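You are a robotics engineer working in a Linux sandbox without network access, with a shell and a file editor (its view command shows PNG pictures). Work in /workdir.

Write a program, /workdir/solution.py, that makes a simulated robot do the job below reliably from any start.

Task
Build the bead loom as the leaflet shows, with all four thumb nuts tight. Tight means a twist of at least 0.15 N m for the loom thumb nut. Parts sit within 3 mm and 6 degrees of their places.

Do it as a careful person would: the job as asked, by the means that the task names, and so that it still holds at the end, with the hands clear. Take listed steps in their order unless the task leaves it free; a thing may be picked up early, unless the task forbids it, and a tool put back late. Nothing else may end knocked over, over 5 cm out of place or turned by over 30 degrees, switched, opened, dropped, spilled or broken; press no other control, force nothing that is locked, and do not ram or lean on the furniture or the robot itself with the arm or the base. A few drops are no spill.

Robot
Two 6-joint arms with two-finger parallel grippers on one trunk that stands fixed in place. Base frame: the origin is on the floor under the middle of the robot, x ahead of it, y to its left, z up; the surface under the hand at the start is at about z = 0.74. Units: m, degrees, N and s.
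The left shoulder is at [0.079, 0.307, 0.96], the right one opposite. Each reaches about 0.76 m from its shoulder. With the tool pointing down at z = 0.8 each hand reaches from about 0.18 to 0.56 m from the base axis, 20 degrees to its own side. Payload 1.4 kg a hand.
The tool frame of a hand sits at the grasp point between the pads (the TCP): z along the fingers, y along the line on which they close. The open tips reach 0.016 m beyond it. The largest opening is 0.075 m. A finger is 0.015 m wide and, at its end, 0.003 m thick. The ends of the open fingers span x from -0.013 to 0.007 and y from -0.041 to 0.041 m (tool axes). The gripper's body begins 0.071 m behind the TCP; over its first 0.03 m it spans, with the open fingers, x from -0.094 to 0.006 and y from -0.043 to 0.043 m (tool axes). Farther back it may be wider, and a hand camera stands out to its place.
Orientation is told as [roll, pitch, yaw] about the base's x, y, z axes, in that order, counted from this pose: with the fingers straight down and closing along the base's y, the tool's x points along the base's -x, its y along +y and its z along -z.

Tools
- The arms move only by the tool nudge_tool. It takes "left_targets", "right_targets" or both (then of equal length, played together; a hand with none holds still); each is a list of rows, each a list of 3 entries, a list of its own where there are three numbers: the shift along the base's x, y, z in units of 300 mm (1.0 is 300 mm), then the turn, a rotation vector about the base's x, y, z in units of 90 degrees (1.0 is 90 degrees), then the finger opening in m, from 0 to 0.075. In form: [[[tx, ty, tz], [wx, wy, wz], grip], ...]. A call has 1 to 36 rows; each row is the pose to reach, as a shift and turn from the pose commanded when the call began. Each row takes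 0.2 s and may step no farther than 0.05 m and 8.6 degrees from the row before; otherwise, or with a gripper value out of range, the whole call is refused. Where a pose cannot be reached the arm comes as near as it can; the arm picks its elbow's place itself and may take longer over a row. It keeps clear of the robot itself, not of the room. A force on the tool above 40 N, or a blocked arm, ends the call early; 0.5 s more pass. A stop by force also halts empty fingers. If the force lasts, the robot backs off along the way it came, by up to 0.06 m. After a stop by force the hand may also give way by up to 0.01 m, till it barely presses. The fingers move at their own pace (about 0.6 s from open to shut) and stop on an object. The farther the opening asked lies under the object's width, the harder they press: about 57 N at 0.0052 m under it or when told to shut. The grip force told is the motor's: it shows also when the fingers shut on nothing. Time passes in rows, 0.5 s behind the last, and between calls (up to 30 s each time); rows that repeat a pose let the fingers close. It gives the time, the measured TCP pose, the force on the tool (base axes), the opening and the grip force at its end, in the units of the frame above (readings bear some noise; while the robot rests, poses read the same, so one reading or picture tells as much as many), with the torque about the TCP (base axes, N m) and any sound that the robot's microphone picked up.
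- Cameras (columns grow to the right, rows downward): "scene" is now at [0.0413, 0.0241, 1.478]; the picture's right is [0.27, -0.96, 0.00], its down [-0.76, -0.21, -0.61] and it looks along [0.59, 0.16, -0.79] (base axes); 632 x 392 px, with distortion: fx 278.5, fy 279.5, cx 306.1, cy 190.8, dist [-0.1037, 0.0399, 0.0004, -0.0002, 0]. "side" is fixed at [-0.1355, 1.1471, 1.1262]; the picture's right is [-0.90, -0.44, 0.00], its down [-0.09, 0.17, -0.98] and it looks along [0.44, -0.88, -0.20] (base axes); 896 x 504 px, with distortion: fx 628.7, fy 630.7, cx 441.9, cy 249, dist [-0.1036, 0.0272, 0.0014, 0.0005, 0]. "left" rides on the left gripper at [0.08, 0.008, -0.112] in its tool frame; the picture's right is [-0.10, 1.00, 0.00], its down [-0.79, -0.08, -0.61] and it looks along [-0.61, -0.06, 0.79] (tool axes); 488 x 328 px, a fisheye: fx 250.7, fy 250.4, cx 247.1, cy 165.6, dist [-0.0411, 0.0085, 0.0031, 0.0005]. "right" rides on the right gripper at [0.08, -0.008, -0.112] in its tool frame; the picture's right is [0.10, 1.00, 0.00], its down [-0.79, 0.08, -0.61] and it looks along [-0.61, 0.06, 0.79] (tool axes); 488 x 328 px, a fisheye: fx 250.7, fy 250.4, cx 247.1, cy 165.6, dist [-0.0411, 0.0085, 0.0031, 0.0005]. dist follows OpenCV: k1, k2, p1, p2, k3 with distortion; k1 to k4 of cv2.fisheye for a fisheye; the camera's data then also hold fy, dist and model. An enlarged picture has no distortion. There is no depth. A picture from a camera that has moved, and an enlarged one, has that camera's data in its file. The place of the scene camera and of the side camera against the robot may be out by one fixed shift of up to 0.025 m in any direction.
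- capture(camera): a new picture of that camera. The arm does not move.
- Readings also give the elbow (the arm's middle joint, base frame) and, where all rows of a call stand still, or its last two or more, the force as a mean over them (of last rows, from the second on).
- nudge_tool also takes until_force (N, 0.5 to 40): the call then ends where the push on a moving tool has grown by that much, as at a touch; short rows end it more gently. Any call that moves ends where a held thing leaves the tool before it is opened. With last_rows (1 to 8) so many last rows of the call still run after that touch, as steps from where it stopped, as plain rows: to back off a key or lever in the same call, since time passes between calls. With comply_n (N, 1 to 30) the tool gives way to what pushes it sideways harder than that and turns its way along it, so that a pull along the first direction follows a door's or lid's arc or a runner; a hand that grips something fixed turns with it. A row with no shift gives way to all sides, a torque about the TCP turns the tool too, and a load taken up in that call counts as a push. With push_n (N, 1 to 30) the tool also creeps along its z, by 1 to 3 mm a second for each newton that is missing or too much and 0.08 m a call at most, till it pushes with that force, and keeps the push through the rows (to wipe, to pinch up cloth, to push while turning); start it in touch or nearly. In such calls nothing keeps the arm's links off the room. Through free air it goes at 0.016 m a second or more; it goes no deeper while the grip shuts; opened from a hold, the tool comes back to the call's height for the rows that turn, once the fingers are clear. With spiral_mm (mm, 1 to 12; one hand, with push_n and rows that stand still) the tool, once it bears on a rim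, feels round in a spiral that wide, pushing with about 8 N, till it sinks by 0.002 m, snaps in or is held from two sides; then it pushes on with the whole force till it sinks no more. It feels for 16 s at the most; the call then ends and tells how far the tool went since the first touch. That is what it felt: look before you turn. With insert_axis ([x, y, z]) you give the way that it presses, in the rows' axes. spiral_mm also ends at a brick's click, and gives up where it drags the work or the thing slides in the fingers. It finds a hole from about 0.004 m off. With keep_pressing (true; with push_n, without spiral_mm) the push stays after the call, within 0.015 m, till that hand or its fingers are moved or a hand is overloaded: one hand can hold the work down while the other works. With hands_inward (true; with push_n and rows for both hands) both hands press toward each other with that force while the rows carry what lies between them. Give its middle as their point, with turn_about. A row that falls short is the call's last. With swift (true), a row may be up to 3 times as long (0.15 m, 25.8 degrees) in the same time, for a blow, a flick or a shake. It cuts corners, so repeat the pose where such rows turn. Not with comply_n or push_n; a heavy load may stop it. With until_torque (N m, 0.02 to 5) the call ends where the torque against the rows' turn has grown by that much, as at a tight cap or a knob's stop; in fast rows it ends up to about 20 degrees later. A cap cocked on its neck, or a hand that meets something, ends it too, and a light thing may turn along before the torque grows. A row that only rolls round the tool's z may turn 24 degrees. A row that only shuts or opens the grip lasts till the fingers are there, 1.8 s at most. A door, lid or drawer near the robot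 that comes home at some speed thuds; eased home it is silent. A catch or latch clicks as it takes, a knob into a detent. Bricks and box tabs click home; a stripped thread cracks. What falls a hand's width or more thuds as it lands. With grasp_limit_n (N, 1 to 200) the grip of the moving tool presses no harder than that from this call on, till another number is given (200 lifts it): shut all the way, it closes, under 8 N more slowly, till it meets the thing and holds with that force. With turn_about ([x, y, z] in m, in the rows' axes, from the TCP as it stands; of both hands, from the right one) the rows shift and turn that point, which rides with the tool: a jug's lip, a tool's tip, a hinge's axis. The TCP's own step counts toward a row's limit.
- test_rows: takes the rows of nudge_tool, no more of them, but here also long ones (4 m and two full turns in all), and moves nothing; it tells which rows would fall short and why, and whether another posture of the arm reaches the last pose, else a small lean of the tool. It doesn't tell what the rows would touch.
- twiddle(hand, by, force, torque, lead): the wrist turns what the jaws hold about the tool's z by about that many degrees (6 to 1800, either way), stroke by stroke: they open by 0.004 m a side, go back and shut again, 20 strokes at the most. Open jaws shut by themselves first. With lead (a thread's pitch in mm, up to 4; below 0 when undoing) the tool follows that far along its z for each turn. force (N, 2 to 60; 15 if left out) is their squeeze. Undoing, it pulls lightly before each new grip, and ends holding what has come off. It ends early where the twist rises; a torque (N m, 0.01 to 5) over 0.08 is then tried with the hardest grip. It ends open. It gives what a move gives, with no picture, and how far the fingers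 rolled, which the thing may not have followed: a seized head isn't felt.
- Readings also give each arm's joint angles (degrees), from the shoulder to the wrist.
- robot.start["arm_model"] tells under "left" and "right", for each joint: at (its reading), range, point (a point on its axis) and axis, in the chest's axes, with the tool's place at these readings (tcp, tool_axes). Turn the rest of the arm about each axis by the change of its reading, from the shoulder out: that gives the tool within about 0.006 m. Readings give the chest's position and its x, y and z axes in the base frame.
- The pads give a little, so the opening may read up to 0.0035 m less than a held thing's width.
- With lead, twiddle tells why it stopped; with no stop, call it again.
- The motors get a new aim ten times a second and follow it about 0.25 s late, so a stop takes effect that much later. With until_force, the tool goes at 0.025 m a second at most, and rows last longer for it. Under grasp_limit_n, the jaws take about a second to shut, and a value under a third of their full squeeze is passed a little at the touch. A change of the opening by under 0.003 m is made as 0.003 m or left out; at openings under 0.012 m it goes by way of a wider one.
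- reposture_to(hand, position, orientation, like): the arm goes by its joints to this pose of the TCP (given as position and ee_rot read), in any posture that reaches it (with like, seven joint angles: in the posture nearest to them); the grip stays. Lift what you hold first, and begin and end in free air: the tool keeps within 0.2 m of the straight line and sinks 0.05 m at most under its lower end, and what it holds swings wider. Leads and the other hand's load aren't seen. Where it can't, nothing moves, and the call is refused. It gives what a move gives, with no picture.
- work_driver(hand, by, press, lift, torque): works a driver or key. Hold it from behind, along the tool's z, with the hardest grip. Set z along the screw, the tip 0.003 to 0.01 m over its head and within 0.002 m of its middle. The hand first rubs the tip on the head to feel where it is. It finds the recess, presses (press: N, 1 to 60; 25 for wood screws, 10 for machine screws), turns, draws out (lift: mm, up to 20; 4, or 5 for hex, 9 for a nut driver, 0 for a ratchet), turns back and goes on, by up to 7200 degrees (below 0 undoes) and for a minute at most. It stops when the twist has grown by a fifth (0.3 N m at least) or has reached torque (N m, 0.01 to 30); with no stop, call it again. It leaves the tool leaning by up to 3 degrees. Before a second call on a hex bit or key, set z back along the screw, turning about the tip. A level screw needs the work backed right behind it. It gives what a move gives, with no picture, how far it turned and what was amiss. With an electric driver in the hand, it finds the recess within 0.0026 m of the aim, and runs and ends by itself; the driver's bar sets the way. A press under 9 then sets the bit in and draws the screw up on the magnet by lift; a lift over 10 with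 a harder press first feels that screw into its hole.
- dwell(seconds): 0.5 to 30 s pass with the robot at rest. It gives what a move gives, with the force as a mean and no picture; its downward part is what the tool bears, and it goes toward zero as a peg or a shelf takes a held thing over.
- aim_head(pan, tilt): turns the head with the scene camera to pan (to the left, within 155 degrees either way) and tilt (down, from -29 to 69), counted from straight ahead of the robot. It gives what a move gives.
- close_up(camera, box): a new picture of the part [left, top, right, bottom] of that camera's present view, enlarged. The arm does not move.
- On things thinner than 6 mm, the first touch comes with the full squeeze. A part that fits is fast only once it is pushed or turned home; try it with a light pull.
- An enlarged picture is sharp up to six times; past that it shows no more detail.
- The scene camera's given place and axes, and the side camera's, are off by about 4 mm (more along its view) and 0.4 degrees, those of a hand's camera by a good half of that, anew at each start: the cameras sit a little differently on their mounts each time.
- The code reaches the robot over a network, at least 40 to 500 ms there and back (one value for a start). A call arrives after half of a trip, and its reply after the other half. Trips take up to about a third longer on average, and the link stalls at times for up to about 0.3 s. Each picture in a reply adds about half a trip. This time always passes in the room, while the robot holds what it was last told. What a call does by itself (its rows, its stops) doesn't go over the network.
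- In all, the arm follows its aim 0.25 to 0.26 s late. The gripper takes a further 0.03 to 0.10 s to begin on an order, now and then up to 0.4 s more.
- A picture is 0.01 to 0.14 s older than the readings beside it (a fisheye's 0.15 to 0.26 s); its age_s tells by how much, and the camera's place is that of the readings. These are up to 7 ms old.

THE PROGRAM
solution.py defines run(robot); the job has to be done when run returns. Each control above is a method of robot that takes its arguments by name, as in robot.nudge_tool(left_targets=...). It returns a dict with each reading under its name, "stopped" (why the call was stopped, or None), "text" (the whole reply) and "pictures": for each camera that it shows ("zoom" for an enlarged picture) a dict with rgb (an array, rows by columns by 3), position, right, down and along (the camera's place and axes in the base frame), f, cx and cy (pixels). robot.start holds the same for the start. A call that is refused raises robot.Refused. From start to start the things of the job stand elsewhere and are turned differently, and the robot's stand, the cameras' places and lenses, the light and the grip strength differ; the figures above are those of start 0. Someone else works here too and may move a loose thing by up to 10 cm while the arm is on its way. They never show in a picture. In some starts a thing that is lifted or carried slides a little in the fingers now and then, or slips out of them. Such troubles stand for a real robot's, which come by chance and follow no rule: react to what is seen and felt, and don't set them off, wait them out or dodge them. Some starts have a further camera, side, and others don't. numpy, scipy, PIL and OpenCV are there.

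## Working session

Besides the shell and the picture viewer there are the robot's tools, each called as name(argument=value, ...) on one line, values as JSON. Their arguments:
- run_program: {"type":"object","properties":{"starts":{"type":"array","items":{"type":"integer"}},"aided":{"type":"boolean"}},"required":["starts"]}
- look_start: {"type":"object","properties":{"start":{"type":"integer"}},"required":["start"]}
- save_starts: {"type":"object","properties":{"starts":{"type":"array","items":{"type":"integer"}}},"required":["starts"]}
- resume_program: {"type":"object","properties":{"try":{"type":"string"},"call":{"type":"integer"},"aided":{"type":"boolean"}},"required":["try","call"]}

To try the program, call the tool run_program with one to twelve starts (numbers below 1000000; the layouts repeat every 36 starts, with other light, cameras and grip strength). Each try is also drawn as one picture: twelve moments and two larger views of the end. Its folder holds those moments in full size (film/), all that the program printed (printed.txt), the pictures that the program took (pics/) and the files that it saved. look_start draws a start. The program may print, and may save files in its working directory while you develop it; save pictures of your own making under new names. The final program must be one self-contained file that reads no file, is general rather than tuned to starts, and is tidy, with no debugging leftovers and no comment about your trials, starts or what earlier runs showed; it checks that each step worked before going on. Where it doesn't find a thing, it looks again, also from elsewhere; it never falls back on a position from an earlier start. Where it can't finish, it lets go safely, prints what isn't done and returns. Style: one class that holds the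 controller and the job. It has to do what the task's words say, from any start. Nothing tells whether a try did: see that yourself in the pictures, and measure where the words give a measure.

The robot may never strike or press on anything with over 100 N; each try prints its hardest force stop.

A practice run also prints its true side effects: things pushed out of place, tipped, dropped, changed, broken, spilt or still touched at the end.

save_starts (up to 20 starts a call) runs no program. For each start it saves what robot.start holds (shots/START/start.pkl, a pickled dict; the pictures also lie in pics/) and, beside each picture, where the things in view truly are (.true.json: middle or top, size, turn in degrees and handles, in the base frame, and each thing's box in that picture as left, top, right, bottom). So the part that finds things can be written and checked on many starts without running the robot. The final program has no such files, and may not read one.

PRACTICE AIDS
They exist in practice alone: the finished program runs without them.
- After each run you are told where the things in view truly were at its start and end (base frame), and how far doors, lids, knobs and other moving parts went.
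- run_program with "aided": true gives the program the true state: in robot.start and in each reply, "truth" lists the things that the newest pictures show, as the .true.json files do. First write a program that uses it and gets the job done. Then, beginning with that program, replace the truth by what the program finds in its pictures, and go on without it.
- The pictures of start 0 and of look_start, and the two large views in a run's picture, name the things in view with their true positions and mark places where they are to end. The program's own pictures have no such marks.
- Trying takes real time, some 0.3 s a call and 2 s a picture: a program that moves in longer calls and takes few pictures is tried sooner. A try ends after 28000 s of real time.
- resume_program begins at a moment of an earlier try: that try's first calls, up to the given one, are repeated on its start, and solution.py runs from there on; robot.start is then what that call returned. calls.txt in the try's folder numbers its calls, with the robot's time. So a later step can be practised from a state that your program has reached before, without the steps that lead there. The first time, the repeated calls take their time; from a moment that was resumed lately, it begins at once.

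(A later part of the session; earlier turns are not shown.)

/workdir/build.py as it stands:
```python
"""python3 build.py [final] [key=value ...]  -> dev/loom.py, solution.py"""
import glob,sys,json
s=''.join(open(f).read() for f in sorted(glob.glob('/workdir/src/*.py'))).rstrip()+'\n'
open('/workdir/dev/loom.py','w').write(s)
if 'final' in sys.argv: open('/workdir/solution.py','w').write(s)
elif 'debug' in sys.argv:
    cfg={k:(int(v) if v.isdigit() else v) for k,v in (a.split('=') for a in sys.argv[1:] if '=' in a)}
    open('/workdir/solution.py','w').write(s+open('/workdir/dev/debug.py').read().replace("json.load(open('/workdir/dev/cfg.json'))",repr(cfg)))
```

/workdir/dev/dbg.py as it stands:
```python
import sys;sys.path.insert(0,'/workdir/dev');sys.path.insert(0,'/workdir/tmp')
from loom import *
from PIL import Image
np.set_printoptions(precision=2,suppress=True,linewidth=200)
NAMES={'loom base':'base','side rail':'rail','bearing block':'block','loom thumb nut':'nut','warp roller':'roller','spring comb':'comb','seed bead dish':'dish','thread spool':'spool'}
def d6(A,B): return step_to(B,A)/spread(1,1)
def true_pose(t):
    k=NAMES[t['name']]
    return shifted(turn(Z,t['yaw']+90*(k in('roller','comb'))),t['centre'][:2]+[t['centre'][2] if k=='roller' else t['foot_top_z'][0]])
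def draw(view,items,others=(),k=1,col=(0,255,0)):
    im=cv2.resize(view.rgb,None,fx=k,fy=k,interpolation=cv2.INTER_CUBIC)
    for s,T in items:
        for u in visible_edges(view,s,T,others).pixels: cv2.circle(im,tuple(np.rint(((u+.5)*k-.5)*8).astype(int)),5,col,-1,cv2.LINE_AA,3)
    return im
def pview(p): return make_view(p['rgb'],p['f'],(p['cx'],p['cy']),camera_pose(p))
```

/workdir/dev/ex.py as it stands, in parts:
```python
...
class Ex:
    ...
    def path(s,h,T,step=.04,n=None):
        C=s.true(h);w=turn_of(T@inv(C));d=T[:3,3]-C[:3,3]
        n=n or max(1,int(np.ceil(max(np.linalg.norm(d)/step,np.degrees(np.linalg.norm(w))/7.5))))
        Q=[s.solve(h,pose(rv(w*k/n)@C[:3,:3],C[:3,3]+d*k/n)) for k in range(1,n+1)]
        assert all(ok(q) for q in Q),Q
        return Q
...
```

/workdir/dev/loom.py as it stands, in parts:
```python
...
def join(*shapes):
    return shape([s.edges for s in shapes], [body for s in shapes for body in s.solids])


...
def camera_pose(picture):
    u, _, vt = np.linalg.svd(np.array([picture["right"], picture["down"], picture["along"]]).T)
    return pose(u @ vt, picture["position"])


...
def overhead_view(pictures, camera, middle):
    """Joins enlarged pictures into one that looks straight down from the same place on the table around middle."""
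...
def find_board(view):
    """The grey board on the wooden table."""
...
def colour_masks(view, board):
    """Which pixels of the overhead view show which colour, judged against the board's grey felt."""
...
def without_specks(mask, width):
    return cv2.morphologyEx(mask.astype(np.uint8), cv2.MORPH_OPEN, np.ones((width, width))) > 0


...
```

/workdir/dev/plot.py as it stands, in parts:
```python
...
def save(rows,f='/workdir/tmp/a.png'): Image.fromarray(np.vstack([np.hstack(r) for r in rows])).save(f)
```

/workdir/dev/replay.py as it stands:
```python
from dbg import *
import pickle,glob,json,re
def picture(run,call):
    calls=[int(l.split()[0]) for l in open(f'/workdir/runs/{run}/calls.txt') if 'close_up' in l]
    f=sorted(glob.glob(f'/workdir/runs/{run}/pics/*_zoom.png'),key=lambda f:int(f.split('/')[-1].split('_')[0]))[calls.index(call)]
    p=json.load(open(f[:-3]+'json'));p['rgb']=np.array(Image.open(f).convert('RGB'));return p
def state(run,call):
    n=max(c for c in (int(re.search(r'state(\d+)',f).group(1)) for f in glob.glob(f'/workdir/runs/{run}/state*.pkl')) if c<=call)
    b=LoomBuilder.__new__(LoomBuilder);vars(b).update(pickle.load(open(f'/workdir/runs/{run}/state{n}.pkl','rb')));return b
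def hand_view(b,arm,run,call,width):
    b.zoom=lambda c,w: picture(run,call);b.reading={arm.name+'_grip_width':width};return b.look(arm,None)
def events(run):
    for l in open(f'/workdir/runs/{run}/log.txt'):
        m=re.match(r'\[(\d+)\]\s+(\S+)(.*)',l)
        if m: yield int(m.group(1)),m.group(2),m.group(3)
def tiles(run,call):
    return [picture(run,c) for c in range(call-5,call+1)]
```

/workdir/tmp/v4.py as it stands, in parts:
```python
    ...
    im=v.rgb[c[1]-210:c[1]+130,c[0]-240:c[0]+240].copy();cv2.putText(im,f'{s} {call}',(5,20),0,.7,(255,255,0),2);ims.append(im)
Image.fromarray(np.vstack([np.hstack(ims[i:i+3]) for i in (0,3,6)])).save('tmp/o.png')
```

run_program(starts=[62,66,70,71,37,40,43,46,56,58,84,93])

```text
start 62: the program ran to its end; ended at 1908 s after 1001 calls; force stops 0; side effects: none; picture: runs/038_start62/film.png
truly, at the start (base frame, m): loom base middle [0.613, -0.018, 0.788], turned -90.0 degrees; side rail middle [0.563, 0.194, 0.772], turned 0.0 degrees; warp roller middle [0.729, 0.322, 0.754], turned -177.0 degrees; spring comb middle [0.415, 0.257, 0.77], turned 120.0 degrees; side rail middle [0.563, -0.23, 0.772], turned 0.0 degrees; warp roller middle [0.628, -0.288, 0.764], turned -90.0 degrees; spring comb middle [0.477, -0.288, 0.77], turned -90.0 degrees; bearing block middle [0.558, 0.398, 0.746], turned -151.0 degrees; bearing block middle [0.623, 0.263, 0.756], turned -40.0 degrees; bearing block middle [0.57, -0.364, 0.756], turned -90.0 degrees; bearing block middle [0.719, -0.345, 0.754], turned -35.0 degrees; thread spool middle [0.458, -0.173, 0.766], turned -90.0 degrees; seed bead dish middle [0.437, 0.131, 0.76], turned 142.0 degrees; loom thumb nut middle [0.479, 0.353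, 0.757], turned -48.0 degrees; loom thumb nut middle [0.46, 0.401, 0.747], turned 105.0 degrees; loom thumb nut middle [0.453, -0.358, 0.757], turned 0.0 degrees
truly, at the end (base frame, m): loom base middle [0.439, 0.007, 0.787], turned -90.0 degrees; side rail middle [0.511, 0.006, 0.789], turned -90.0 degrees; warp roller middle [0.468, 0.118, 0.788], turned -91.0 degrees; spring comb middle [0.467, 0.058, 0.797], turned 90.0 degrees; side rail middle [0.426, 0.007, 0.787], turned 90.0 degrees; warp roller middle [0.467, -0.105, 0.788], turned -90.0 degrees; spring comb middle [0.467, -0.045, 0.797], turned -90.0 degrees; bearing block middle [0.51, 0.119, 0.808], turned 89.0 degrees; bearing block middle [0.426, 0.118, 0.806], turned -90.0 degrees; bearing block middle [0.51, -0.106, 0.808], turned -91.0 degrees; bearing block middle [0.426, -0.105, 0.806], turned 90.0 degrees; thread spool middle [0.379, 0.047, 0.779], turned -75.0 degrees; seed bead dish middle [0.379, -0.03, 0.773], turned 23.0 degrees; loom thumb nut middle [0.426, 0.101, 0.819], turned -98.0 degrees; loom thumb nut middle [0.51, 0.101, 0.821], turned 78.0 degrees; loom thumb nut middle [0.51, -0.087, 0.821], turned 52.0 degrees
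Setback: the fingers did not close on a nut as expected
Setback: the fingers did not close on a nut as expected
Setback: the fingers did not close on a nut as expected
Setback: the fingers did not close on a nut as expected
The loom is built and its four nuts are tight.

start 66: the program ran to its end; ended at 1399 s after 837 calls; force stops 0; side effects: none; picture: runs/038_start66/film.png
truly, at the start (base frame, m): loom base middle [0.563, 0.032, 0.788], turned -90.0 degrees; side rail middle [0.513, 0.244, 0.772], turned 0.0 degrees; warp roller middle [0.501, 0.451, 0.754], turned 96.0 degrees; spring comb middle [0.341, 0.259, 0.76], turned 175.0 degrees; side rail middle [0.513, -0.18, 0.772], turned 0.0 degrees; warp roller middle [0.578, -0.238, 0.764], turned -90.0 degrees; spring comb middle [0.427, -0.238, 0.77], turned -90.0 degrees; bearing block middle [0.539, 0.28, 0.756], turned -167.0 degrees; bearing block middle [0.662, 0.29, 0.756], turned -31.0 degrees; bearing block middle [0.548, -0.316, 0.756], turned -152.0 degrees; bearing block middle [0.625, -0.32, 0.756], turned -28.0 degrees; thread spool middle [0.408, -0.123, 0.766], turned -90.0 degrees; seed bead dish middle [0.399, 0.151, 0.76], turned -20.0 degrees; loom thumb nut middle [0.432, 0.392, 0.757], turned 107.0 degrees; loom thumb nut middle [0.364, 0.413, 0.757], turned -99.0 degrees; loom thumb nut middle [0.403, -0.308, 0.757], turned 0.0 degrees
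truly, at the end (base frame, m): loom base middle [0.435, 0.016, 0.788], turned -90.0 degrees; side rail middle [0.507, 0.016, 0.788], turned -90.0 degrees; warp roller middle [0.466, 0.128, 0.789], turned 90.0 degrees; spring comb middle [0.465, 0.068, 0.798], turned 91.0 degrees; side rail middle [0.423, 0.016, 0.788], turned 90.0 degrees; warp roller middle [0.467, -0.096, 0.789], turned -90.0 degrees; spring comb middle [0.466, -0.036, 0.798], turned -89.0 degrees; bearing block middle [0.507, 0.128, 0.808], turned 90.0 degrees; bearing block middle [0.423, 0.127, 0.808], turned -90.0 degrees; bearing block middle [0.507, -0.096, 0.808], turned -90.0 degrees; bearing block middle [0.424, -0.096, 0.808], turned 90.0 degrees; thread spool middle [0.375, 0.055, 0.782], turned 30.0 degrees; seed bead dish middle [0.375, -0.021, 0.776], turned 10.0 degrees; loom thumb nut middle [0.507, 0.11, 0.821], turned -140.0 degrees; loom thumb nut middle [0.423, 0.11, 0.821], turned 147.0 degrees; loom thumb nut middle [0.424, -0.078, 0.821], turned -6.0 degrees
The loom is built and its four nuts are tight.

start 70: the program ran to its end; ended at 1503 s after 862 calls; force stops 0; side effects: none; picture: runs/038_start70/film.png
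truly, at the start (base frame, m): loom base middle [0.563, -0.018, 0.788], turned -90.0 degrees; side rail middle [0.513, 0.194, 0.772], turned 0.0 degrees; warp roller middle [0.65, 0.349, 0.763], turned 96.0 degrees; spring comb middle [0.406, 0.234, 0.77], turned -92.0 degrees; side rail middle [0.513, -0.23, 0.772], turned 0.0 degrees; warp roller middle [0.578, -0.288, 0.764], turned -90.0 degrees; spring comb middle [0.427, -0.288, 0.77], turned -90.0 degrees; bearing block middle [0.53, 0.379, 0.754], turned 124.0 degrees; bearing block middle [0.618, 0.413, 0.746], turned -7.0 degrees; bearing block middle [0.537, -0.369, 0.756], turned 26.0 degrees; bearing block middle [0.646, -0.352, 0.756], turned -103.0 degrees; thread spool middle [0.408, -0.173, 0.766], turned -90.0 degrees; seed bead dish middle [0.397, 0.345, 0.76], turned 76.0 degrees; loom thumb nut middle [0.424, 0.404, 0.747], turned -177.0 degrees; loom thumb nut middle [0.402, 0.102, 0.757], turned -170.0 degrees; loom thumb nut middle [0.403, -0.358, 0.757], turned 0.0 degrees
truly, at the end (base frame, m): loom base middle [0.434, 0.015, 0.788], turned -91.0 degrees; side rail middle [0.506, 0.014, 0.788], turned -91.0 degrees; warp roller middle [0.467, 0.126, 0.789], turned 89.0 degrees; spring comb middle [0.464, 0.066, 0.798], turned -91.0 degrees; side rail middle [0.422, 0.015, 0.788], turned 89.0 degrees; warp roller middle [0.462, -0.098, 0.789], turned -91.0 degrees; spring comb middle [0.463, -0.037, 0.798], turned -91.0 degrees; bearing block middle [0.507, 0.126, 0.808], turned 89.0 degrees; bearing block middle [0.424, 0.127, 0.808], turned -91.0 degrees; bearing block middle [0.505, -0.098, 0.808], turned 89.0 degrees; bearing block middle [0.421, -0.097, 0.808], turned -91.0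 degrees; thread spool middle [0.374, 0.056, 0.782], turned 120.0 degrees; seed bead dish middle [0.373, -0.021, 0.776], turned -29.0 degrees; loom thumb nut middle [0.507, 0.108, 0.821], turned 66.0 degrees; loom thumb nut middle [0.423, 0.109, 0.821], turned 61.0 degrees; loom thumb nut middle [0.504, -0.08, 0.821], turned 172.0 degrees
The loom is built and its four nuts are tight.

start 71: the program ran to its end; ended at 1553 s after 1013 calls; force stops 0; side effects: none; picture: runs/038_start71/film.png
truly, at the start (base frame, m): loom base middle [0.583, -0.033, 0.788], turned -109.0 degrees; side rail middle [0.513, 0.194, 0.772], turned 0.0 degrees; warp roller middle [0.528, 0.366, 0.763], turned -11.0 degrees; spring comb middle [0.456, 0.267, 0.77], turned -151.0 degrees; side rail middle [0.513, -0.23, 0.772], turned 0.0 degrees; warp roller middle [0.578, -0.288, 0.764], turned -90.0 degrees; spring comb middle [0.427, -0.288, 0.77], turned -90.0 degrees; bearing block middle [0.667, 0.307, 0.755], turned -57.0 degrees; bearing block middle [0.625, 0.386, 0.752], turned -37.0 degrees; bearing block middle [0.569, -0.334, 0.756], turned 179.0 degrees; bearing block middle [0.653, -0.343, 0.756], turned 173.0 degrees; thread spool middle [0.414, -0.184, 0.766], turned 21.0 degrees; seed bead dish middle [0.366, 0.104, 0.76], turned 25.0 degrees; loom thumb nut middle [0.342, 0.18, 0.747], turned 47.0 degrees; loom thumb nut middle [0.397, 0.36, 0.757], turned -82.0 degrees; loom thumb nut middle [0.403, -0.358, 0.757], turned 0.0 degrees
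truly, at the end (base frame, m): loom base middle [0.448, 0.008, 0.788], turned -89.0 degrees; side rail middle [0.52, 0.009, 0.788], turned -89.0 degrees; warp roller middle [0.475, 0.121, 0.789], turned -89.0 degrees; spring comb middle [0.477, 0.061, 0.798], turned -89.0 degrees; side rail middle [0.436, 0.009, 0.788], turned 91.0 degrees; warp roller middle [0.481, -0.103, 0.789], turned -89.0 degrees; spring comb middle [0.48, -0.043, 0.798], turned -89.0 degrees; bearing block middle [0.434, 0.12, 0.808], turned 91.0 degrees; bearing block middle [0.518, 0.121, 0.808], turned -89.0 degrees; bearing block middle [0.522, -0.103, 0.808], turned -91.0 degrees; bearing block middle [0.439, -0.103, 0.808], turned -89.0 degrees; thread spool middle [0.387, 0.047, 0.782], turned 173.0 degrees; seed bead dish middle [0.389, -0.029, 0.776], turned -153.0 degrees; loom thumb nut middle [0.435, 0.102, 0.821], turned 39.0 degrees; loom thumb nut middle [0.518, 0.104, 0.821], turned -138.0 degrees; loom thumb nut middle [0.522, -0.084, 0.821], turned 15.0 degrees
The loom is built and its four nuts are tight.

start 37: the program ran to its end; ended at 1370 s after 850 calls; force stops 0; side effects: none; picture: runs/038_start37/film.png
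truly, at the start (base frame, m): loom base middle [0.513, -0.018, 0.788], turned -90.0 degrees; side rail middle [0.463, 0.194, 0.772], turned 0.0 degrees; warp roller middle [0.563, 0.247, 0.763], turned 82.0 degrees; spring comb middle [0.377, 0.252, 0.77], turned -90.0 degrees; side rail middle [0.463, -0.23, 0.772], turned 0.0 degrees; warp roller middle [0.586, -0.282, 0.763], turned -87.0 degrees; spring comb middle [0.377, -0.288, 0.77], turned -90.0 degrees; bearing block middle [0.435, 0.38, 0.753], turned -143.0 degrees; bearing block middle [0.556, 0.363, 0.756], turned 30.0 degrees; bearing block middle [0.483, -0.332, 0.756], turned -81.0 degrees; bearing block middle [0.595, -0.373, 0.756], turned -103.0 degrees; thread spool middle [0.358, -0.173, 0.766], turned -90.0 degrees; seed bead dish middle [0.361, 0.102, 0.76], turned -90.0 degrees; loom thumb nut middle [0.287, 0.389, 0.747], turned 6.0 degrees; loom thumb nut middle [0.289, 0.266, 0.747], turned 161.0 degrees; loom thumb nut middle [0.353, -0.358, 0.757], turned 0.0 degrees
truly, at the end (base frame, m): loom base middle [0.443, 0.009, 0.788], turned -90.0 degrees; side rail middle [0.516, 0.009, 0.788], turned -90.0 degrees; warp roller middle [0.473, 0.12, 0.789], turned 90.0 degrees; spring comb middle [0.473, 0.06, 0.798], turned -90.0 degrees; side rail middle [0.431, 0.009, 0.788], turned 90.0 degrees; warp roller middle [0.473, -0.103, 0.789], turned -90.0 degrees; spring comb middle [0.474, -0.043, 0.798], turned -90.0 degrees; bearing block middle [0.431, 0.121, 0.808], turned 90.0 degrees; bearing block middle [0.515, 0.121, 0.808], turned -90.0 degrees; bearing block middle [0.516, -0.103, 0.808], turned 90.0 degrees; bearing block middle [0.432, -0.103, 0.808], turned -90.0 degrees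; thread spool middle [0.383, 0.048, 0.782], turned 120.0 degrees; seed bead dish middle [0.383, -0.027, 0.776], turned 61.0 degrees; loom thumb nut middle [0.515, 0.103, 0.821], turned -59.0 degrees; loom thumb nut middle [0.431, 0.103, 0.821], turned -178.0 degrees; loom thumb nut middle [0.432, -0.085, 0.821], turned 131.0 degrees
Setback: the fingers did not close on the block as expected
The loom is built and its four nuts are tight.

start 40: the program ran to its end; ended at 1732 s after 816 calls; force stops 0; side effects: none; picture: runs/038_start40/film.png
truly, at the start (base frame, m): loom base middle [0.513, -0.018, 0.788], turned -90.0 degrees; side rail middle [0.473, 0.209, 0.772], turned -179.0 degrees; warp roller middle [0.528, 0.252, 0.764], turned -90.0 degrees; spring comb middle [0.377, 0.252, 0.77], turned -90.0 degrees; side rail middle [0.419, -0.227, 0.772], turned -176.0 degrees; warp roller middle [0.603, -0.274, 0.764], turned -177.0 degrees; spring comb middle [0.377, -0.288, 0.77], turned -90.0 degrees; bearing block middle [0.617, 0.301, 0.755], turned -23.0 degrees; bearing block middle [0.511, 0.37, 0.756], turned 64.0 degrees; bearing block middle [0.47, -0.364, 0.756], turned -90.0 degrees; bearing block middle [0.604, -0.368, 0.756], turned 7.0 degrees; thread spool middle [0.358, -0.173, 0.766], turned -90.0 degrees; seed bead dish middle [0.282, 0.163, 0.75], turned -166.0 degrees; loom thumb nut middle [0.399, 0.38, 0.75], turned -18.0 degrees; loom thumb nut middle [0.315, 0.327, 0.757], turned 129.0 degrees; loom thumb nut middle [0.353, -0.358, 0.757], turned 0.0 degrees
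truly, at the end (base frame, m): loom base middle [0.437, 0.017, 0.788], turned -90.0 degrees; side rail middle [0.425, 0.017, 0.788], turned 90.0 degrees; warp roller middle [0.467, 0.129, 0.789], turned -90.0 degrees; spring comb middle [0.468, 0.068, 0.798], turned -90.0 degrees; side rail middle [0.51, 0.017, 0.788], turned -90.0 degrees; warp roller middle [0.466, -0.095, 0.789], turned -90.0 degrees; spring comb middle [0.467, -0.035, 0.798], turned -90.0 degrees; bearing block middle [0.425, 0.128, 0.808], turned -91.0 degrees; bearing block middle [0.509, 0.129, 0.808], turned -90.0 degrees; bearing block middle [0.51, -0.095, 0.808], turned -90.0 degrees; bearing block middle [0.425, -0.096, 0.808], turned 90.0 degrees; thread spool middle [0.377, 0.057, 0.782], turned 75.0 degrees; seed bead dish middle [0.378, -0.019, 0.776], turned 29.0 degrees; loom thumb nut middle [0.425, 0.111, 0.821], turned 99.0 degrees; loom thumb nut middle [0.509, 0.111, 0.821], turned -76.0 degrees; loom thumb nut middle [0.425, -0.077, 0.821], turned 51.0 degrees
The loom is built and its four nuts are tight.

start 43: the program ran to its end; ended at 1425 s after 823 calls; force stops 0; side effects: none; picture: runs/038_start43/film.png
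truly, at the start (base frame, m): loom base middle [0.563, -0.018, 0.788], turned -90.0 degrees; side rail middle [0.513, 0.194, 0.772], turned 0.0 degrees; warp roller middle [0.578, 0.252, 0.764], turned -90.0 degrees; spring comb middle [0.345, 0.283, 0.761], turned -14.0 degrees; side rail middle [0.513, -0.23, 0.772], turned 0.0 degrees; warp roller middle [0.578, -0.288, 0.764], turned -90.0 degrees; spring comb middle [0.427, -0.288, 0.77], turned -90.0 degrees; bearing block middle [0.594, 0.409, 0.746], turned 69.0 degrees; bearing block middle [0.653, 0.368, 0.756], turned 45.0 degrees; bearing block middle [0.51, -0.382, 0.756], turned 89.0 degrees; bearing block middle [0.645, -0.355, 0.756], turned -167.0 degrees; thread spool middle [0.432, -0.126, 0.766], turned 149.0 degrees; seed bead dish middle [0.43, 0.087, 0.76], turned 83.0 degrees; loom thumb nut middle [0.399, 0.386, 0.747], turned 77.0 degrees; loom thumb nut middle [0.434, 0.308, 0.757], turned -151.0 degrees; loom thumb nut middle [0.403, -0.358, 0.757], turned 0.0 degrees
truly, at the end (base frame, m): loom base middle [0.413, 0.01, 0.787], turned -90.0 degrees; side rail middle [0.485, 0.01, 0.789], turned -90.0 degrees; warp roller middle [0.443, 0.122, 0.788], turned -89.0 degrees; spring comb middle [0.442, 0.062, 0.798], turned 91.0 degrees; side rail middle [0.401, 0.01, 0.787], turned 91.0 degrees; warp roller middle [0.445, -0.102, 0.788], turned -90.0 degrees; spring comb middle [0.443, -0.042, 0.798], turned -89.0 degrees; bearing block middle [0.484, 0.122, 0.808], turned -90.0 degrees; bearing block middle [0.401, -0.102, 0.807], turned -89.0 degrees; bearing block middle [0.485, -0.102, 0.808], turned -90.0 degrees; bearing block middle [0.4, 0.122, 0.807], turned -89.0 degrees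; thread spool middle [0.353, 0.05, 0.78], turned 120.0 degrees; seed bead dish middle [0.353, -0.027, 0.774], turned 23.0 degrees; loom thumb nut middle [0.4, 0.104, 0.82], turned -41.0 degrees; loom thumb nut middle [0.484, 0.105, 0.821], turned -158.0 degrees; loom thumb nut middle [0.485, -0.083, 0.821], turned 171.0 degrees
The loom is built and its four nuts are tight.

start 46: the program ran to its end; ended at 1773 s after 895 calls; force stops 0; side effects: none; picture: runs/038_start46/film.png
truly, at the start (base frame, m): loom base middle [0.613, -0.018, 0.788], turned -90.0 degrees; side rail middle [0.563, 0.194, 0.772], turned 0.0 degrees; warp roller middle [0.725, 0.283, 0.762], turned 95.0 degrees; spring comb middle [0.417, 0.366, 0.77], turned 38.0 degrees; side rail middle [0.563, -0.23, 0.772], turned 0.0 degrees; warp roller middle [0.663, -0.279, 0.763], turned -87.0 degrees; spring comb middle [0.477, -0.288, 0.77], turned -90.0 degrees; bearing block middle [0.627, 0.236, 0.756], turned 1.0 degrees; bearing block middle [0.658, 0.366, 0.756], turned -174.0 degrees; bearing block middle [0.57, -0.364, 0.756], turned -90.0 degrees; bearing block middle [0.626, -0.364, 0.756], turned -90.0 degrees; thread spool middle [0.458, -0.173, 0.766], turned -90.0 degrees; seed bead dish middle [0.407, 0.131, 0.758], turned 44.0 degrees; loom thumb nut middle [0.483, 0.362, 0.757], turned -121.0 degrees; loom thumb nut middle [0.521, 0.159, 0.757], turned -113.0 degrees; loom thumb nut middle [0.453, -0.358, 0.757], turned 0.0 degrees
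truly, at the end (base frame, m): loom base middle [0.437, -0.017, 0.787], turned -90.0 degrees; side rail middle [0.425, -0.017, 0.787], turned -90.0 degrees; warp roller middle [0.466, -0.128, 0.788], turned 89.0 degrees; spring comb middle [0.466, 0.036, 0.797], turned 90.0 degrees; side rail middle [0.508, -0.017, 0.789], turned 90.0 degrees; warp roller middle [0.466, 0.095, 0.788], turned -90.0 degrees; spring comb middle [0.466, -0.069, 0.797], turned -90.0 degrees; bearing block middle [0.508, 0.095, 0.808], turned -90.0 degrees; bearing block middle [0.425, 0.095, 0.806], turned 91.0 degrees; bearing block middle [0.508, -0.129, 0.808], turned -90.0 degrees; bearing block middle [0.424, -0.129, 0.806], turned -90.0 degrees; thread spool middle [0.377, 0.023, 0.779], turned 165.0 degrees; seed bead dish middle [0.377, -0.052, 0.773], turned -124.0 degrees; loom thumb nut middle [0.508, 0.077, 0.821], turned 21.0 degrees; loom thumb nut middle [0.424, 0.077, 0.819], turned 141.0 degrees; loom thumb nut middle [0.424, -0.111, 0.819], turned -4.0 degrees
Setback: the fingers did not close on the block as expected
The loom is built and its four nuts are tight.

start 56: the program ran to its end; ended at 1682 s after 863 calls; force stops 0; side effects: none; picture: runs/038_start56/film.png
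truly, at the start (base frame, m): loom base middle [0.513, -0.049, 0.788], turned -88.0 degrees; side rail middle [0.463, 0.194, 0.772], turned 0.0 degrees; warp roller middle [0.616, 0.238, 0.763], turned 94.0 degrees; spring comb middle [0.334, 0.358, 0.77], turned -177.0 degrees; side rail middle [0.463, -0.23, 0.772], turned 0.0 degrees; warp roller middle [0.576, -0.32, 0.764], turned -7.0 degrees; spring comb middle [0.377, -0.288, 0.77], turned -90.0 degrees; bearing block middle [0.612, 0.333, 0.756], turned 64.0 degrees; bearing block middle [0.472, 0.339, 0.756], turned -45.0 degrees; bearing block middle [0.477, -0.304, 0.756], turned 44.0 degrees; bearing block middle [0.526, -0.364, 0.756], turned -90.0 degrees; thread spool middle [0.358, -0.173, 0.766], turned -90.0 degrees; seed bead dish middle [0.334, 0.1, 0.76], turned 74.0 degrees; loom thumb nut middle [0.283, 0.215, 0.747], turned -49.0 degrees; loom thumb nut middle [0.381, 0.319, 0.757], turned 99.0 degrees; loom thumb nut middle [0.353, -0.358, 0.757], turned 0.0 degrees
truly, at the end (base frame, m): loom base middle [0.417, 0.001, 0.788], turned -89.0 degrees; side rail middle [0.489, 0.001, 0.788], turned -89.0 degrees; warp roller middle [0.447, 0.112, 0.789], turned 90.0 degrees; spring comb middle [0.446, 0.052, 0.798], turned -90.0 degrees; side rail middle [0.405, 0.0, 0.788], turned 91.0 degrees; warp roller middle [0.448, -0.112, 0.789], turned -89.0 degrees; spring comb middle [0.447, -0.051, 0.798], turned -89.0 degrees; bearing block middle [0.404, 0.112, 0.808], turned -89.0 degrees; bearing block middle [0.488, 0.113, 0.808], turned -89.0 degrees; bearing block middle [0.49, -0.111, 0.808], turned 91.0 degrees; bearing block middle [0.406, -0.111, 0.808], turned -89.0 degrees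; thread spool middle [0.356, 0.04, 0.782], turned -104.0 degrees; seed bead dish middle [0.358, -0.036, 0.776], turned -75.0 degrees; loom thumb nut middle [0.404, 0.094, 0.821], turned -103.0 degrees; loom thumb nut middle [0.488, 0.095, 0.821], turned 75.0 degrees; loom thumb nut middle [0.406, -0.094, 0.821], turned -9.0 degrees
The loom is built and its four nuts are tight.

start 58: the program ran to its end; ended at 1458 s after 823 calls; force stops 0; side effects: none; picture: runs/038_start58/film.png
truly, at the start (base frame, m): loom base middle [0.513, 0.032, 0.788], turned -90.0 degrees; side rail middle [0.481, 0.212, 0.772], turned 2.0 degrees; warp roller middle [0.528, 0.302, 0.764], turned -90.0 degrees; spring comb middle [0.288, 0.334, 0.76], turned -16.0 degrees; side rail middle [0.463, -0.18, 0.772], turned 0.0 degrees; warp roller middle [0.528, -0.238, 0.764], turned -90.0 degrees; spring comb middle [0.377, -0.238, 0.77], turned -90.0 degrees; bearing block middle [0.595, 0.433, 0.752], turned -158.0 degrees; bearing block middle [0.469, 0.38, 0.756], turned -174.0 degrees; bearing block middle [0.47, -0.314, 0.756], turned -90.0 degrees; bearing block middle [0.595, -0.293, 0.756], turned -22.0 degrees; thread spool middle [0.358, -0.123, 0.766], turned -90.0 degrees; seed bead dish middle [0.282, 0.163, 0.75], turned 151.0 degrees; loom thumb nut middle [0.406, 0.449, 0.747], turned -108.0 degrees; loom thumb nut middle [0.374, 0.362, 0.757], turned 174.0 degrees; loom thumb nut middle [0.353, -0.308, 0.757], turned 0.0 degrees
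truly, at the end (base frame, m): loom base middle [0.423, 0.009, 0.788], turned -91.0 degrees; side rail middle [0.495, 0.007, 0.788], turned -91.0 degrees; warp roller middle [0.457, 0.12, 0.789], turned -91.0 degrees; spring comb middle [0.454, 0.059, 0.798], turned -91.0 degrees; side rail middle [0.411, 0.008, 0.788], turned 89.0 degrees; warp roller middle [0.452, -0.104, 0.789], turned -91.0 degrees; spring comb middle [0.451, -0.044, 0.798], turned -91.0 degrees; bearing block middle [0.414, 0.121, 0.808], turned 89.0 degrees; bearing block middle [0.498, 0.119, 0.808], turned 88.0 degrees; bearing block middle [0.493, -0.105, 0.808], turned -90.0 degrees; bearing block middle [0.409, -0.103, 0.808], turned 88.0 degrees; thread spool middle [0.364, 0.05, 0.782], turned 74.0 degrees; seed bead dish middle [0.362, -0.026, 0.776], turned -83.0 degrees; loom thumb nut middle [0.413, 0.103, 0.821], turned 38.0 degrees; loom thumb nut middle [0.497, 0.101, 0.821], turned -173.0 degrees; loom thumb nut middle [0.409, -0.085, 0.821], turned 12.0 degrees
The loom is built and its four nuts are tight.

start 84: the program ran to its end; ended at 1736 s after 948 calls; force stops 0; side effects: none; picture: runs/038_start84/film.png
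truly, at the start (base frame, m): loom base middle [0.613, 0.082, 0.788], turned -90.0 degrees; side rail middle [0.563, 0.294, 0.772], turned 0.0 degrees; warp roller middle [0.722, 0.334, 0.762], turned 167.0 degrees; spring comb middle [0.416, 0.342, 0.77], turned -105.0 degrees; side rail middle [0.616, -0.126, 0.772], turned -174.0 degrees; warp roller middle [0.628, -0.188, 0.764], turned -90.0 degrees; spring comb middle [0.477, -0.188, 0.77], turned -90.0 degrees; bearing block middle [0.567, 0.444, 0.756], turned 169.0 degrees; bearing block middle [0.58, 0.512, 0.746], turned 165.0 degrees; bearing block middle [0.57, -0.264, 0.756], turned -90.0 degrees; bearing block middle [0.626, -0.264, 0.756], turned -90.0 degrees; thread spool middle [0.477, -0.061, 0.766], turned 29.0 degrees; seed bead dish middle [0.383, 0.285, 0.75], turned 93.0 degrees; loom thumb nut middle [0.398, 0.5, 0.747], turned -161.0 degrees; loom thumb nut middle [0.386, 0.425, 0.747], turned -94.0 degrees; loom thumb nut middle [0.453, -0.258, 0.757], turned 0.0 degrees
truly, at the end (base frame, m): loom base middle [0.437, 0.045, 0.787], turned -90.0 degrees; side rail middle [0.508, 0.046, 0.789], turned -90.0 degrees; warp roller middle [0.466, 0.158, 0.788], turned -82.0 degrees; spring comb middle [0.465, 0.097, 0.797], turned -89.0 degrees; side rail middle [0.424, 0.045, 0.787], turned -90.0 degrees; warp roller middle [0.465, -0.067, 0.788], turned -89.0 degrees; spring comb middle [0.465, -0.006, 0.797], turned -90.0 degrees; bearing block middle [0.507, 0.158, 0.808], turned 89.0 degrees; bearing block middle [0.423, 0.157, 0.806], turned 90.0 degrees; bearing block middle [0.508, -0.066, 0.808], turned -91.0 degrees; bearing block middle [0.424, -0.067, 0.806], turned -90.0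 degrees; thread spool middle [0.377, 0.084, 0.779], turned 90.0 degrees; seed bead dish middle [0.377, 0.008, 0.773], turned -12.0 degrees; loom thumb nut middle [0.507, 0.14, 0.821], turned -4.0 degrees; loom thumb nut middle [0.423, 0.139, 0.819], turned 101.0 degrees; loom thumb nut middle [0.424, -0.049, 0.819], turned 6.0 degrees
Setback: the nut left the fingers
Setback: the nut does not go into its place
The loom is built and its four nuts are tight.

start 93: the program ran to its end; ended at 1658 s after 775 calls; force stops 0; side effects: none; picture: runs/038_start93/film.png
truly, at the start (base frame, m): loom base middle [0.513, -0.018, 0.788], turned -90.0 degrees; side rail middle [0.463, 0.194, 0.772], turned 0.0 degrees; warp roller middle [0.554, 0.404, 0.754], turned -80.0 degrees; spring comb middle [0.409, 0.33, 0.77], turned -73.0 degrees; side rail middle [0.463, -0.23, 0.772], turned 0.0 degrees; warp roller middle [0.528, -0.288, 0.764], turned -90.0 degrees; spring comb middle [0.377, -0.288, 0.77], turned -90.0 degrees; bearing block middle [0.496, 0.282, 0.756], turned 113.0 degrees; bearing block middle [0.432, 0.411, 0.746], turned -32.0 degrees; bearing block middle [0.47, -0.364, 0.756], turned -90.0 degrees; bearing block middle [0.581, -0.357, 0.756], turned 149.0 degrees; thread spool middle [0.358, -0.173, 0.766], turned -90.0 degrees; seed bead dish middle [0.284, 0.204, 0.75], turned 97.0 degrees; loom thumb nut middle [0.372, 0.408, 0.747], turned -169.0 degrees; loom thumb nut middle [0.298, 0.361, 0.747], turned -143.0 degrees; loom thumb nut middle [0.353, -0.358, 0.757], turned 0.0 degrees
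truly, at the end (base frame, m): loom base middle [0.43, 0.012, 0.788], turned -90.0 degrees; side rail middle [0.502, 0.013, 0.788], turned -89.0 degrees; warp roller middle [0.46, 0.124, 0.789], turned -89.0 degrees; spring comb middle [0.459, 0.064, 0.798], turned -90.0 degrees; side rail middle [0.418, 0.012, 0.788], turned 90.0 degrees; warp roller middle [0.46, -0.1, 0.789], turned -90.0 degrees; spring comb middle [0.46, -0.04, 0.798], turned -90.0 degrees; bearing block middle [0.501, 0.125, 0.808], turned 91.0 degrees; bearing block middle [0.417, 0.124, 0.808], turned -90.0 degrees; bearing block middle [0.504, -0.099, 0.808], turned 91.0 degrees; bearing block middle [0.42, -0.1, 0.808], turned -90.0 degrees; thread spool middle [0.37, 0.052, 0.782], turned 91.0 degrees; seed bead dish middle [0.371, -0.024, 0.776], turned -37.0 degrees; loom thumb nut middle [0.502, 0.106, 0.821], turned -35.0 degrees; loom thumb nut middle [0.418, 0.106, 0.821], turned 101.0 degrees; loom thumb nut middle [0.503, -0.082, 0.821], turned -53.0 degrees
Setback: the nut does not lie as it was seen
The loom is built and its four nuts are tight.
```

```bash
cd /workdir; ls runs/038_start84 runs/038_start84/film; cat > tmp/v8.py <<'EOF'
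import sys;sys.path.insert(0,'dev')
from replay import *
tr=sys.argv[1];ims=[]
for s in sys.argv[2:]:
    run=f'{tr}_start{s}'
    last=[int(l.split()[0]) for l in open(f'runs/{run}/calls.txt')][-1]
    T=tiles(run,last);head=camera_pose(T[0])
    mid=find_board(overhead_view(T,head,(.5,.02))).T[:2,3]
    v=overhead_view(T,head,mid);m=colour_masks(v,find_board(v).T)['pink'];r,c=np.nonzero(without_specks(m,5));r,c=int(np.median(r)),int((np.percentile(c,5)+np.percentile(c,95))/2)
    ys=np.nonzero(without_specks(m,5))[0];r=int(np.percentile(ys,99))
    im=np.pad(v.rgb,((0,100),(0,0),(0,0)))[r-240:r+100,c-220:c+220].copy();cv2.putText(im,s,(5,335),0,.8,(255,255,0),2);ims.append(im)
while len(ims)%4: ims.append(0*ims[0])
Image.fromarray(np.vstack([np.hstack(ims[i:i+4]) for i in range(0,len(ims),4)])).save('tmp/o.png')
EOF
export OMP_NUM_THREADS=1 OPENBLAS_NUM_THREADS=1; python3 tmp/v8.py 038 62 66 70 71 37 40 43 46 56 58 84 93
```

```text
runs/038_start84:
calls.txt
film
film.png
pics
printed.txt
solution.py

runs/038_start84/film:
00_0s.png
01_58s.png
02_104s.png
03_184s.png
04_292s.png
05_401s.png
06_625s.png
07_812s.png
08_1012s.png
09_1247s.png
10_1458s.png
11_1736s.png
```

View /workdir/tmp/o.png

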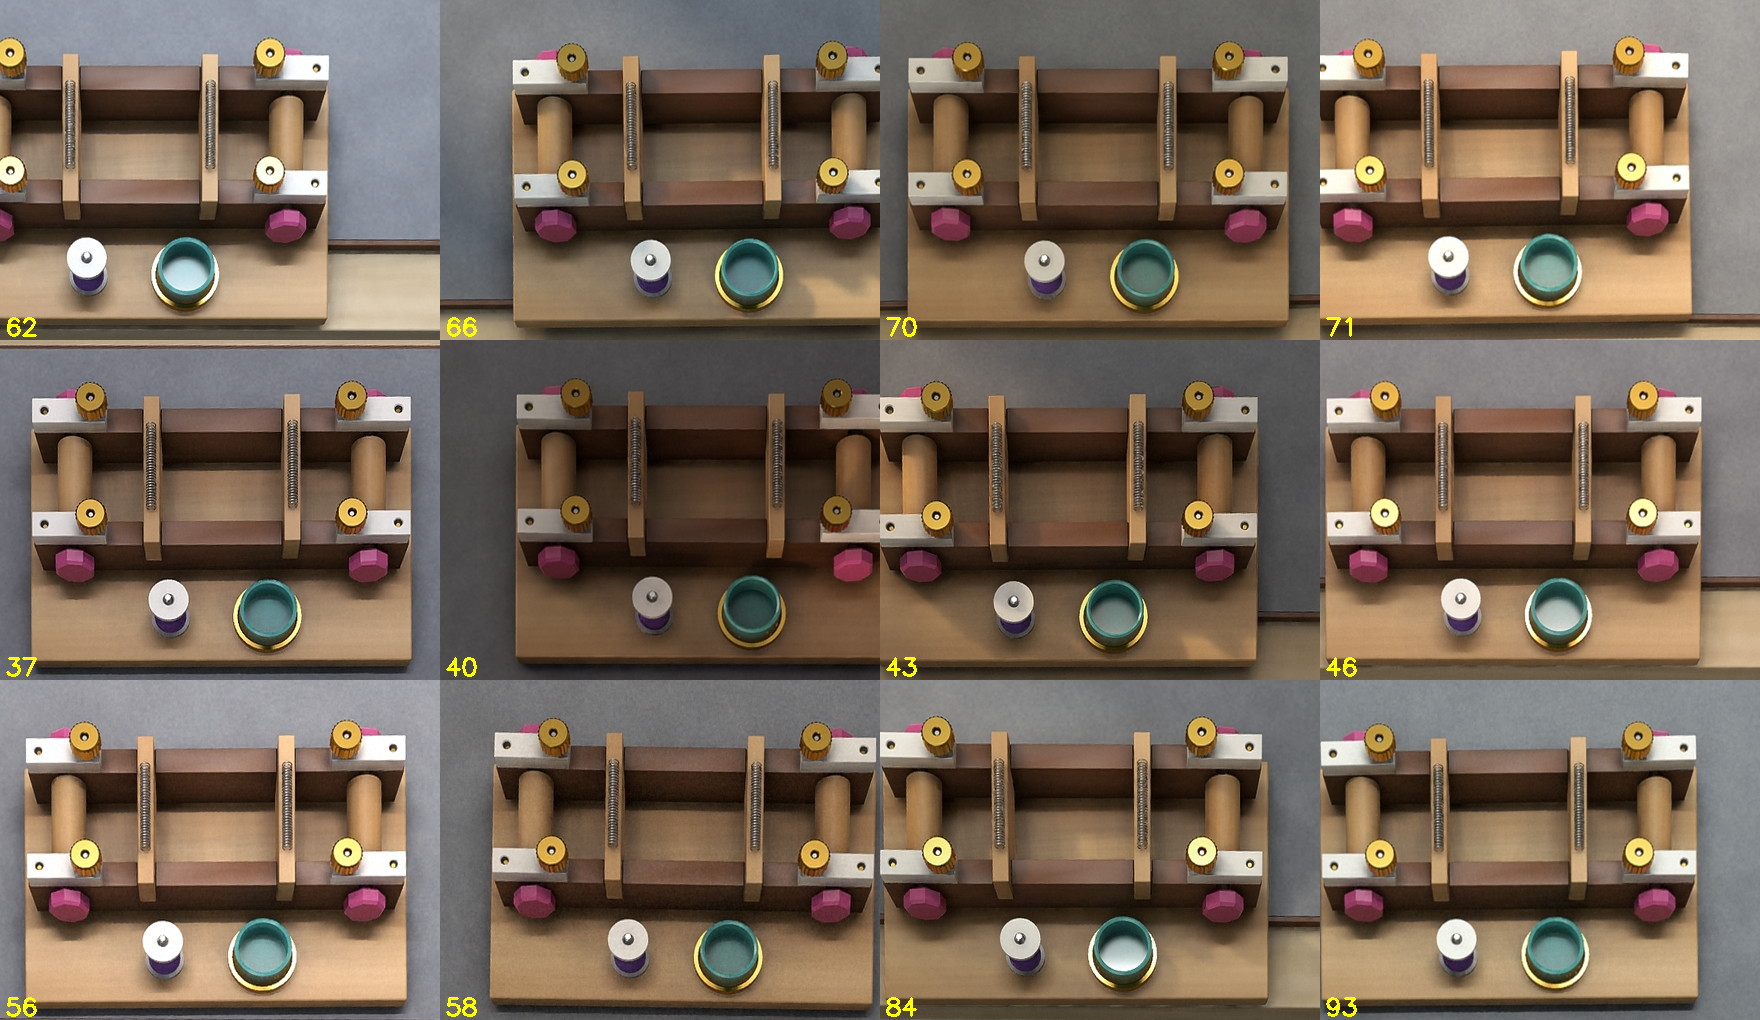

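```bash
cd /workdir; python3 - <<'EOF'
# segments between surveys of the run
L=[l.split() for l in open('runs/038_start62/calls.txt')]
s=''.join('c' if l[-1]=='close_up' else 'n' if l[-1]=='nudge_tool' else '?' for l in L)
import re
prev=0
for m in re.finditer('c{6,}',s):
    print(m.end(),L[m.end()-1][1],s[prev:m.start()][:100]);prev=m.end()
EOF
python3 build.py debug
```

```text
16 14.3 nn??
63 138.6 ncncncncncncnncncncncncncnncnnnnnnncnnnnn
82 172.3 ncnnnnncnnnnn
103 220.9 ncnnncnnnnnnnnn
128 263.6 ncnnnnncncnnnnncnnn
155 307.3 ncnnnnnncncnnnnnncnnn
184 357.4 ncnnnnnnnnncncnnnnncnnn
203 408.3 ncnnnnncnnnnn
233 454.7 ncnnnnnnnncncnnnnnnncnnn
257 491.2 ncnnnnncncnnnncnnn
284 530.7 ncnnnnnncncnnnnnncnnn
308 573.0 ncnnnnncncnnnncnnn
335 616.0 ncnnnnnncncnnnnnncnnn
360 657.5 ncnnnnnnncncnnncnnn
382 701.2 ncnnnnnnnncnnnnn
405 737.8 ncnnnnncncnnncnnn
431 781.6 ncnnnnncnnnncnnncnnn
499 943.2 nncncncnnnnnnnnnnnnnnnnnnnnnnnnnnnnnnnnnnnnnnnnnnnnnnnnnnnnncn
526 984.0 ncnnnnncnnnncnnnncnnn
607 1140.8 nncncncnnnnnnnnnnnnnnnnnnnnnnnnnnnnnnnnnnnnnnnnnnnnnnnnnnnnnnnnnnnnnnnnnnnn
631 1181.6 nncncncnnnnnnnnnnn
660 1234.7 nncncncnnnnnnnnnnnnnnnn
707 1322.6 nncncncnnnnnnnnnnnnnnnnnnnnnnnnnnnnnnnnnn
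733 1370.7 nncncncnnnnnnnnnnncn
763 1414.8 ncnnnnncnnnncnnnnnnncnnn
835 1583.8 nncncncnnnnnnnnnnnnnnnnnnnnnnnnnnnnnnnnnnnnnnnnnnnnnnnnnnnnnnnnncn
863 1623.6 ncnnnnncnnnncnnnnncnnn
931 1790.3 nncncncnnnnnnnnnnnnnnnnnnnnnnnnnnnnnnnnnnnnnnnnnnnnnnnnnnnnncn
962 1843.1 ncnnnnnncnnnnnnncnnnncnnn
1001 1907.6 ncnnnnnncncnnnnnnnnnnnnnnnnnncnnn
```

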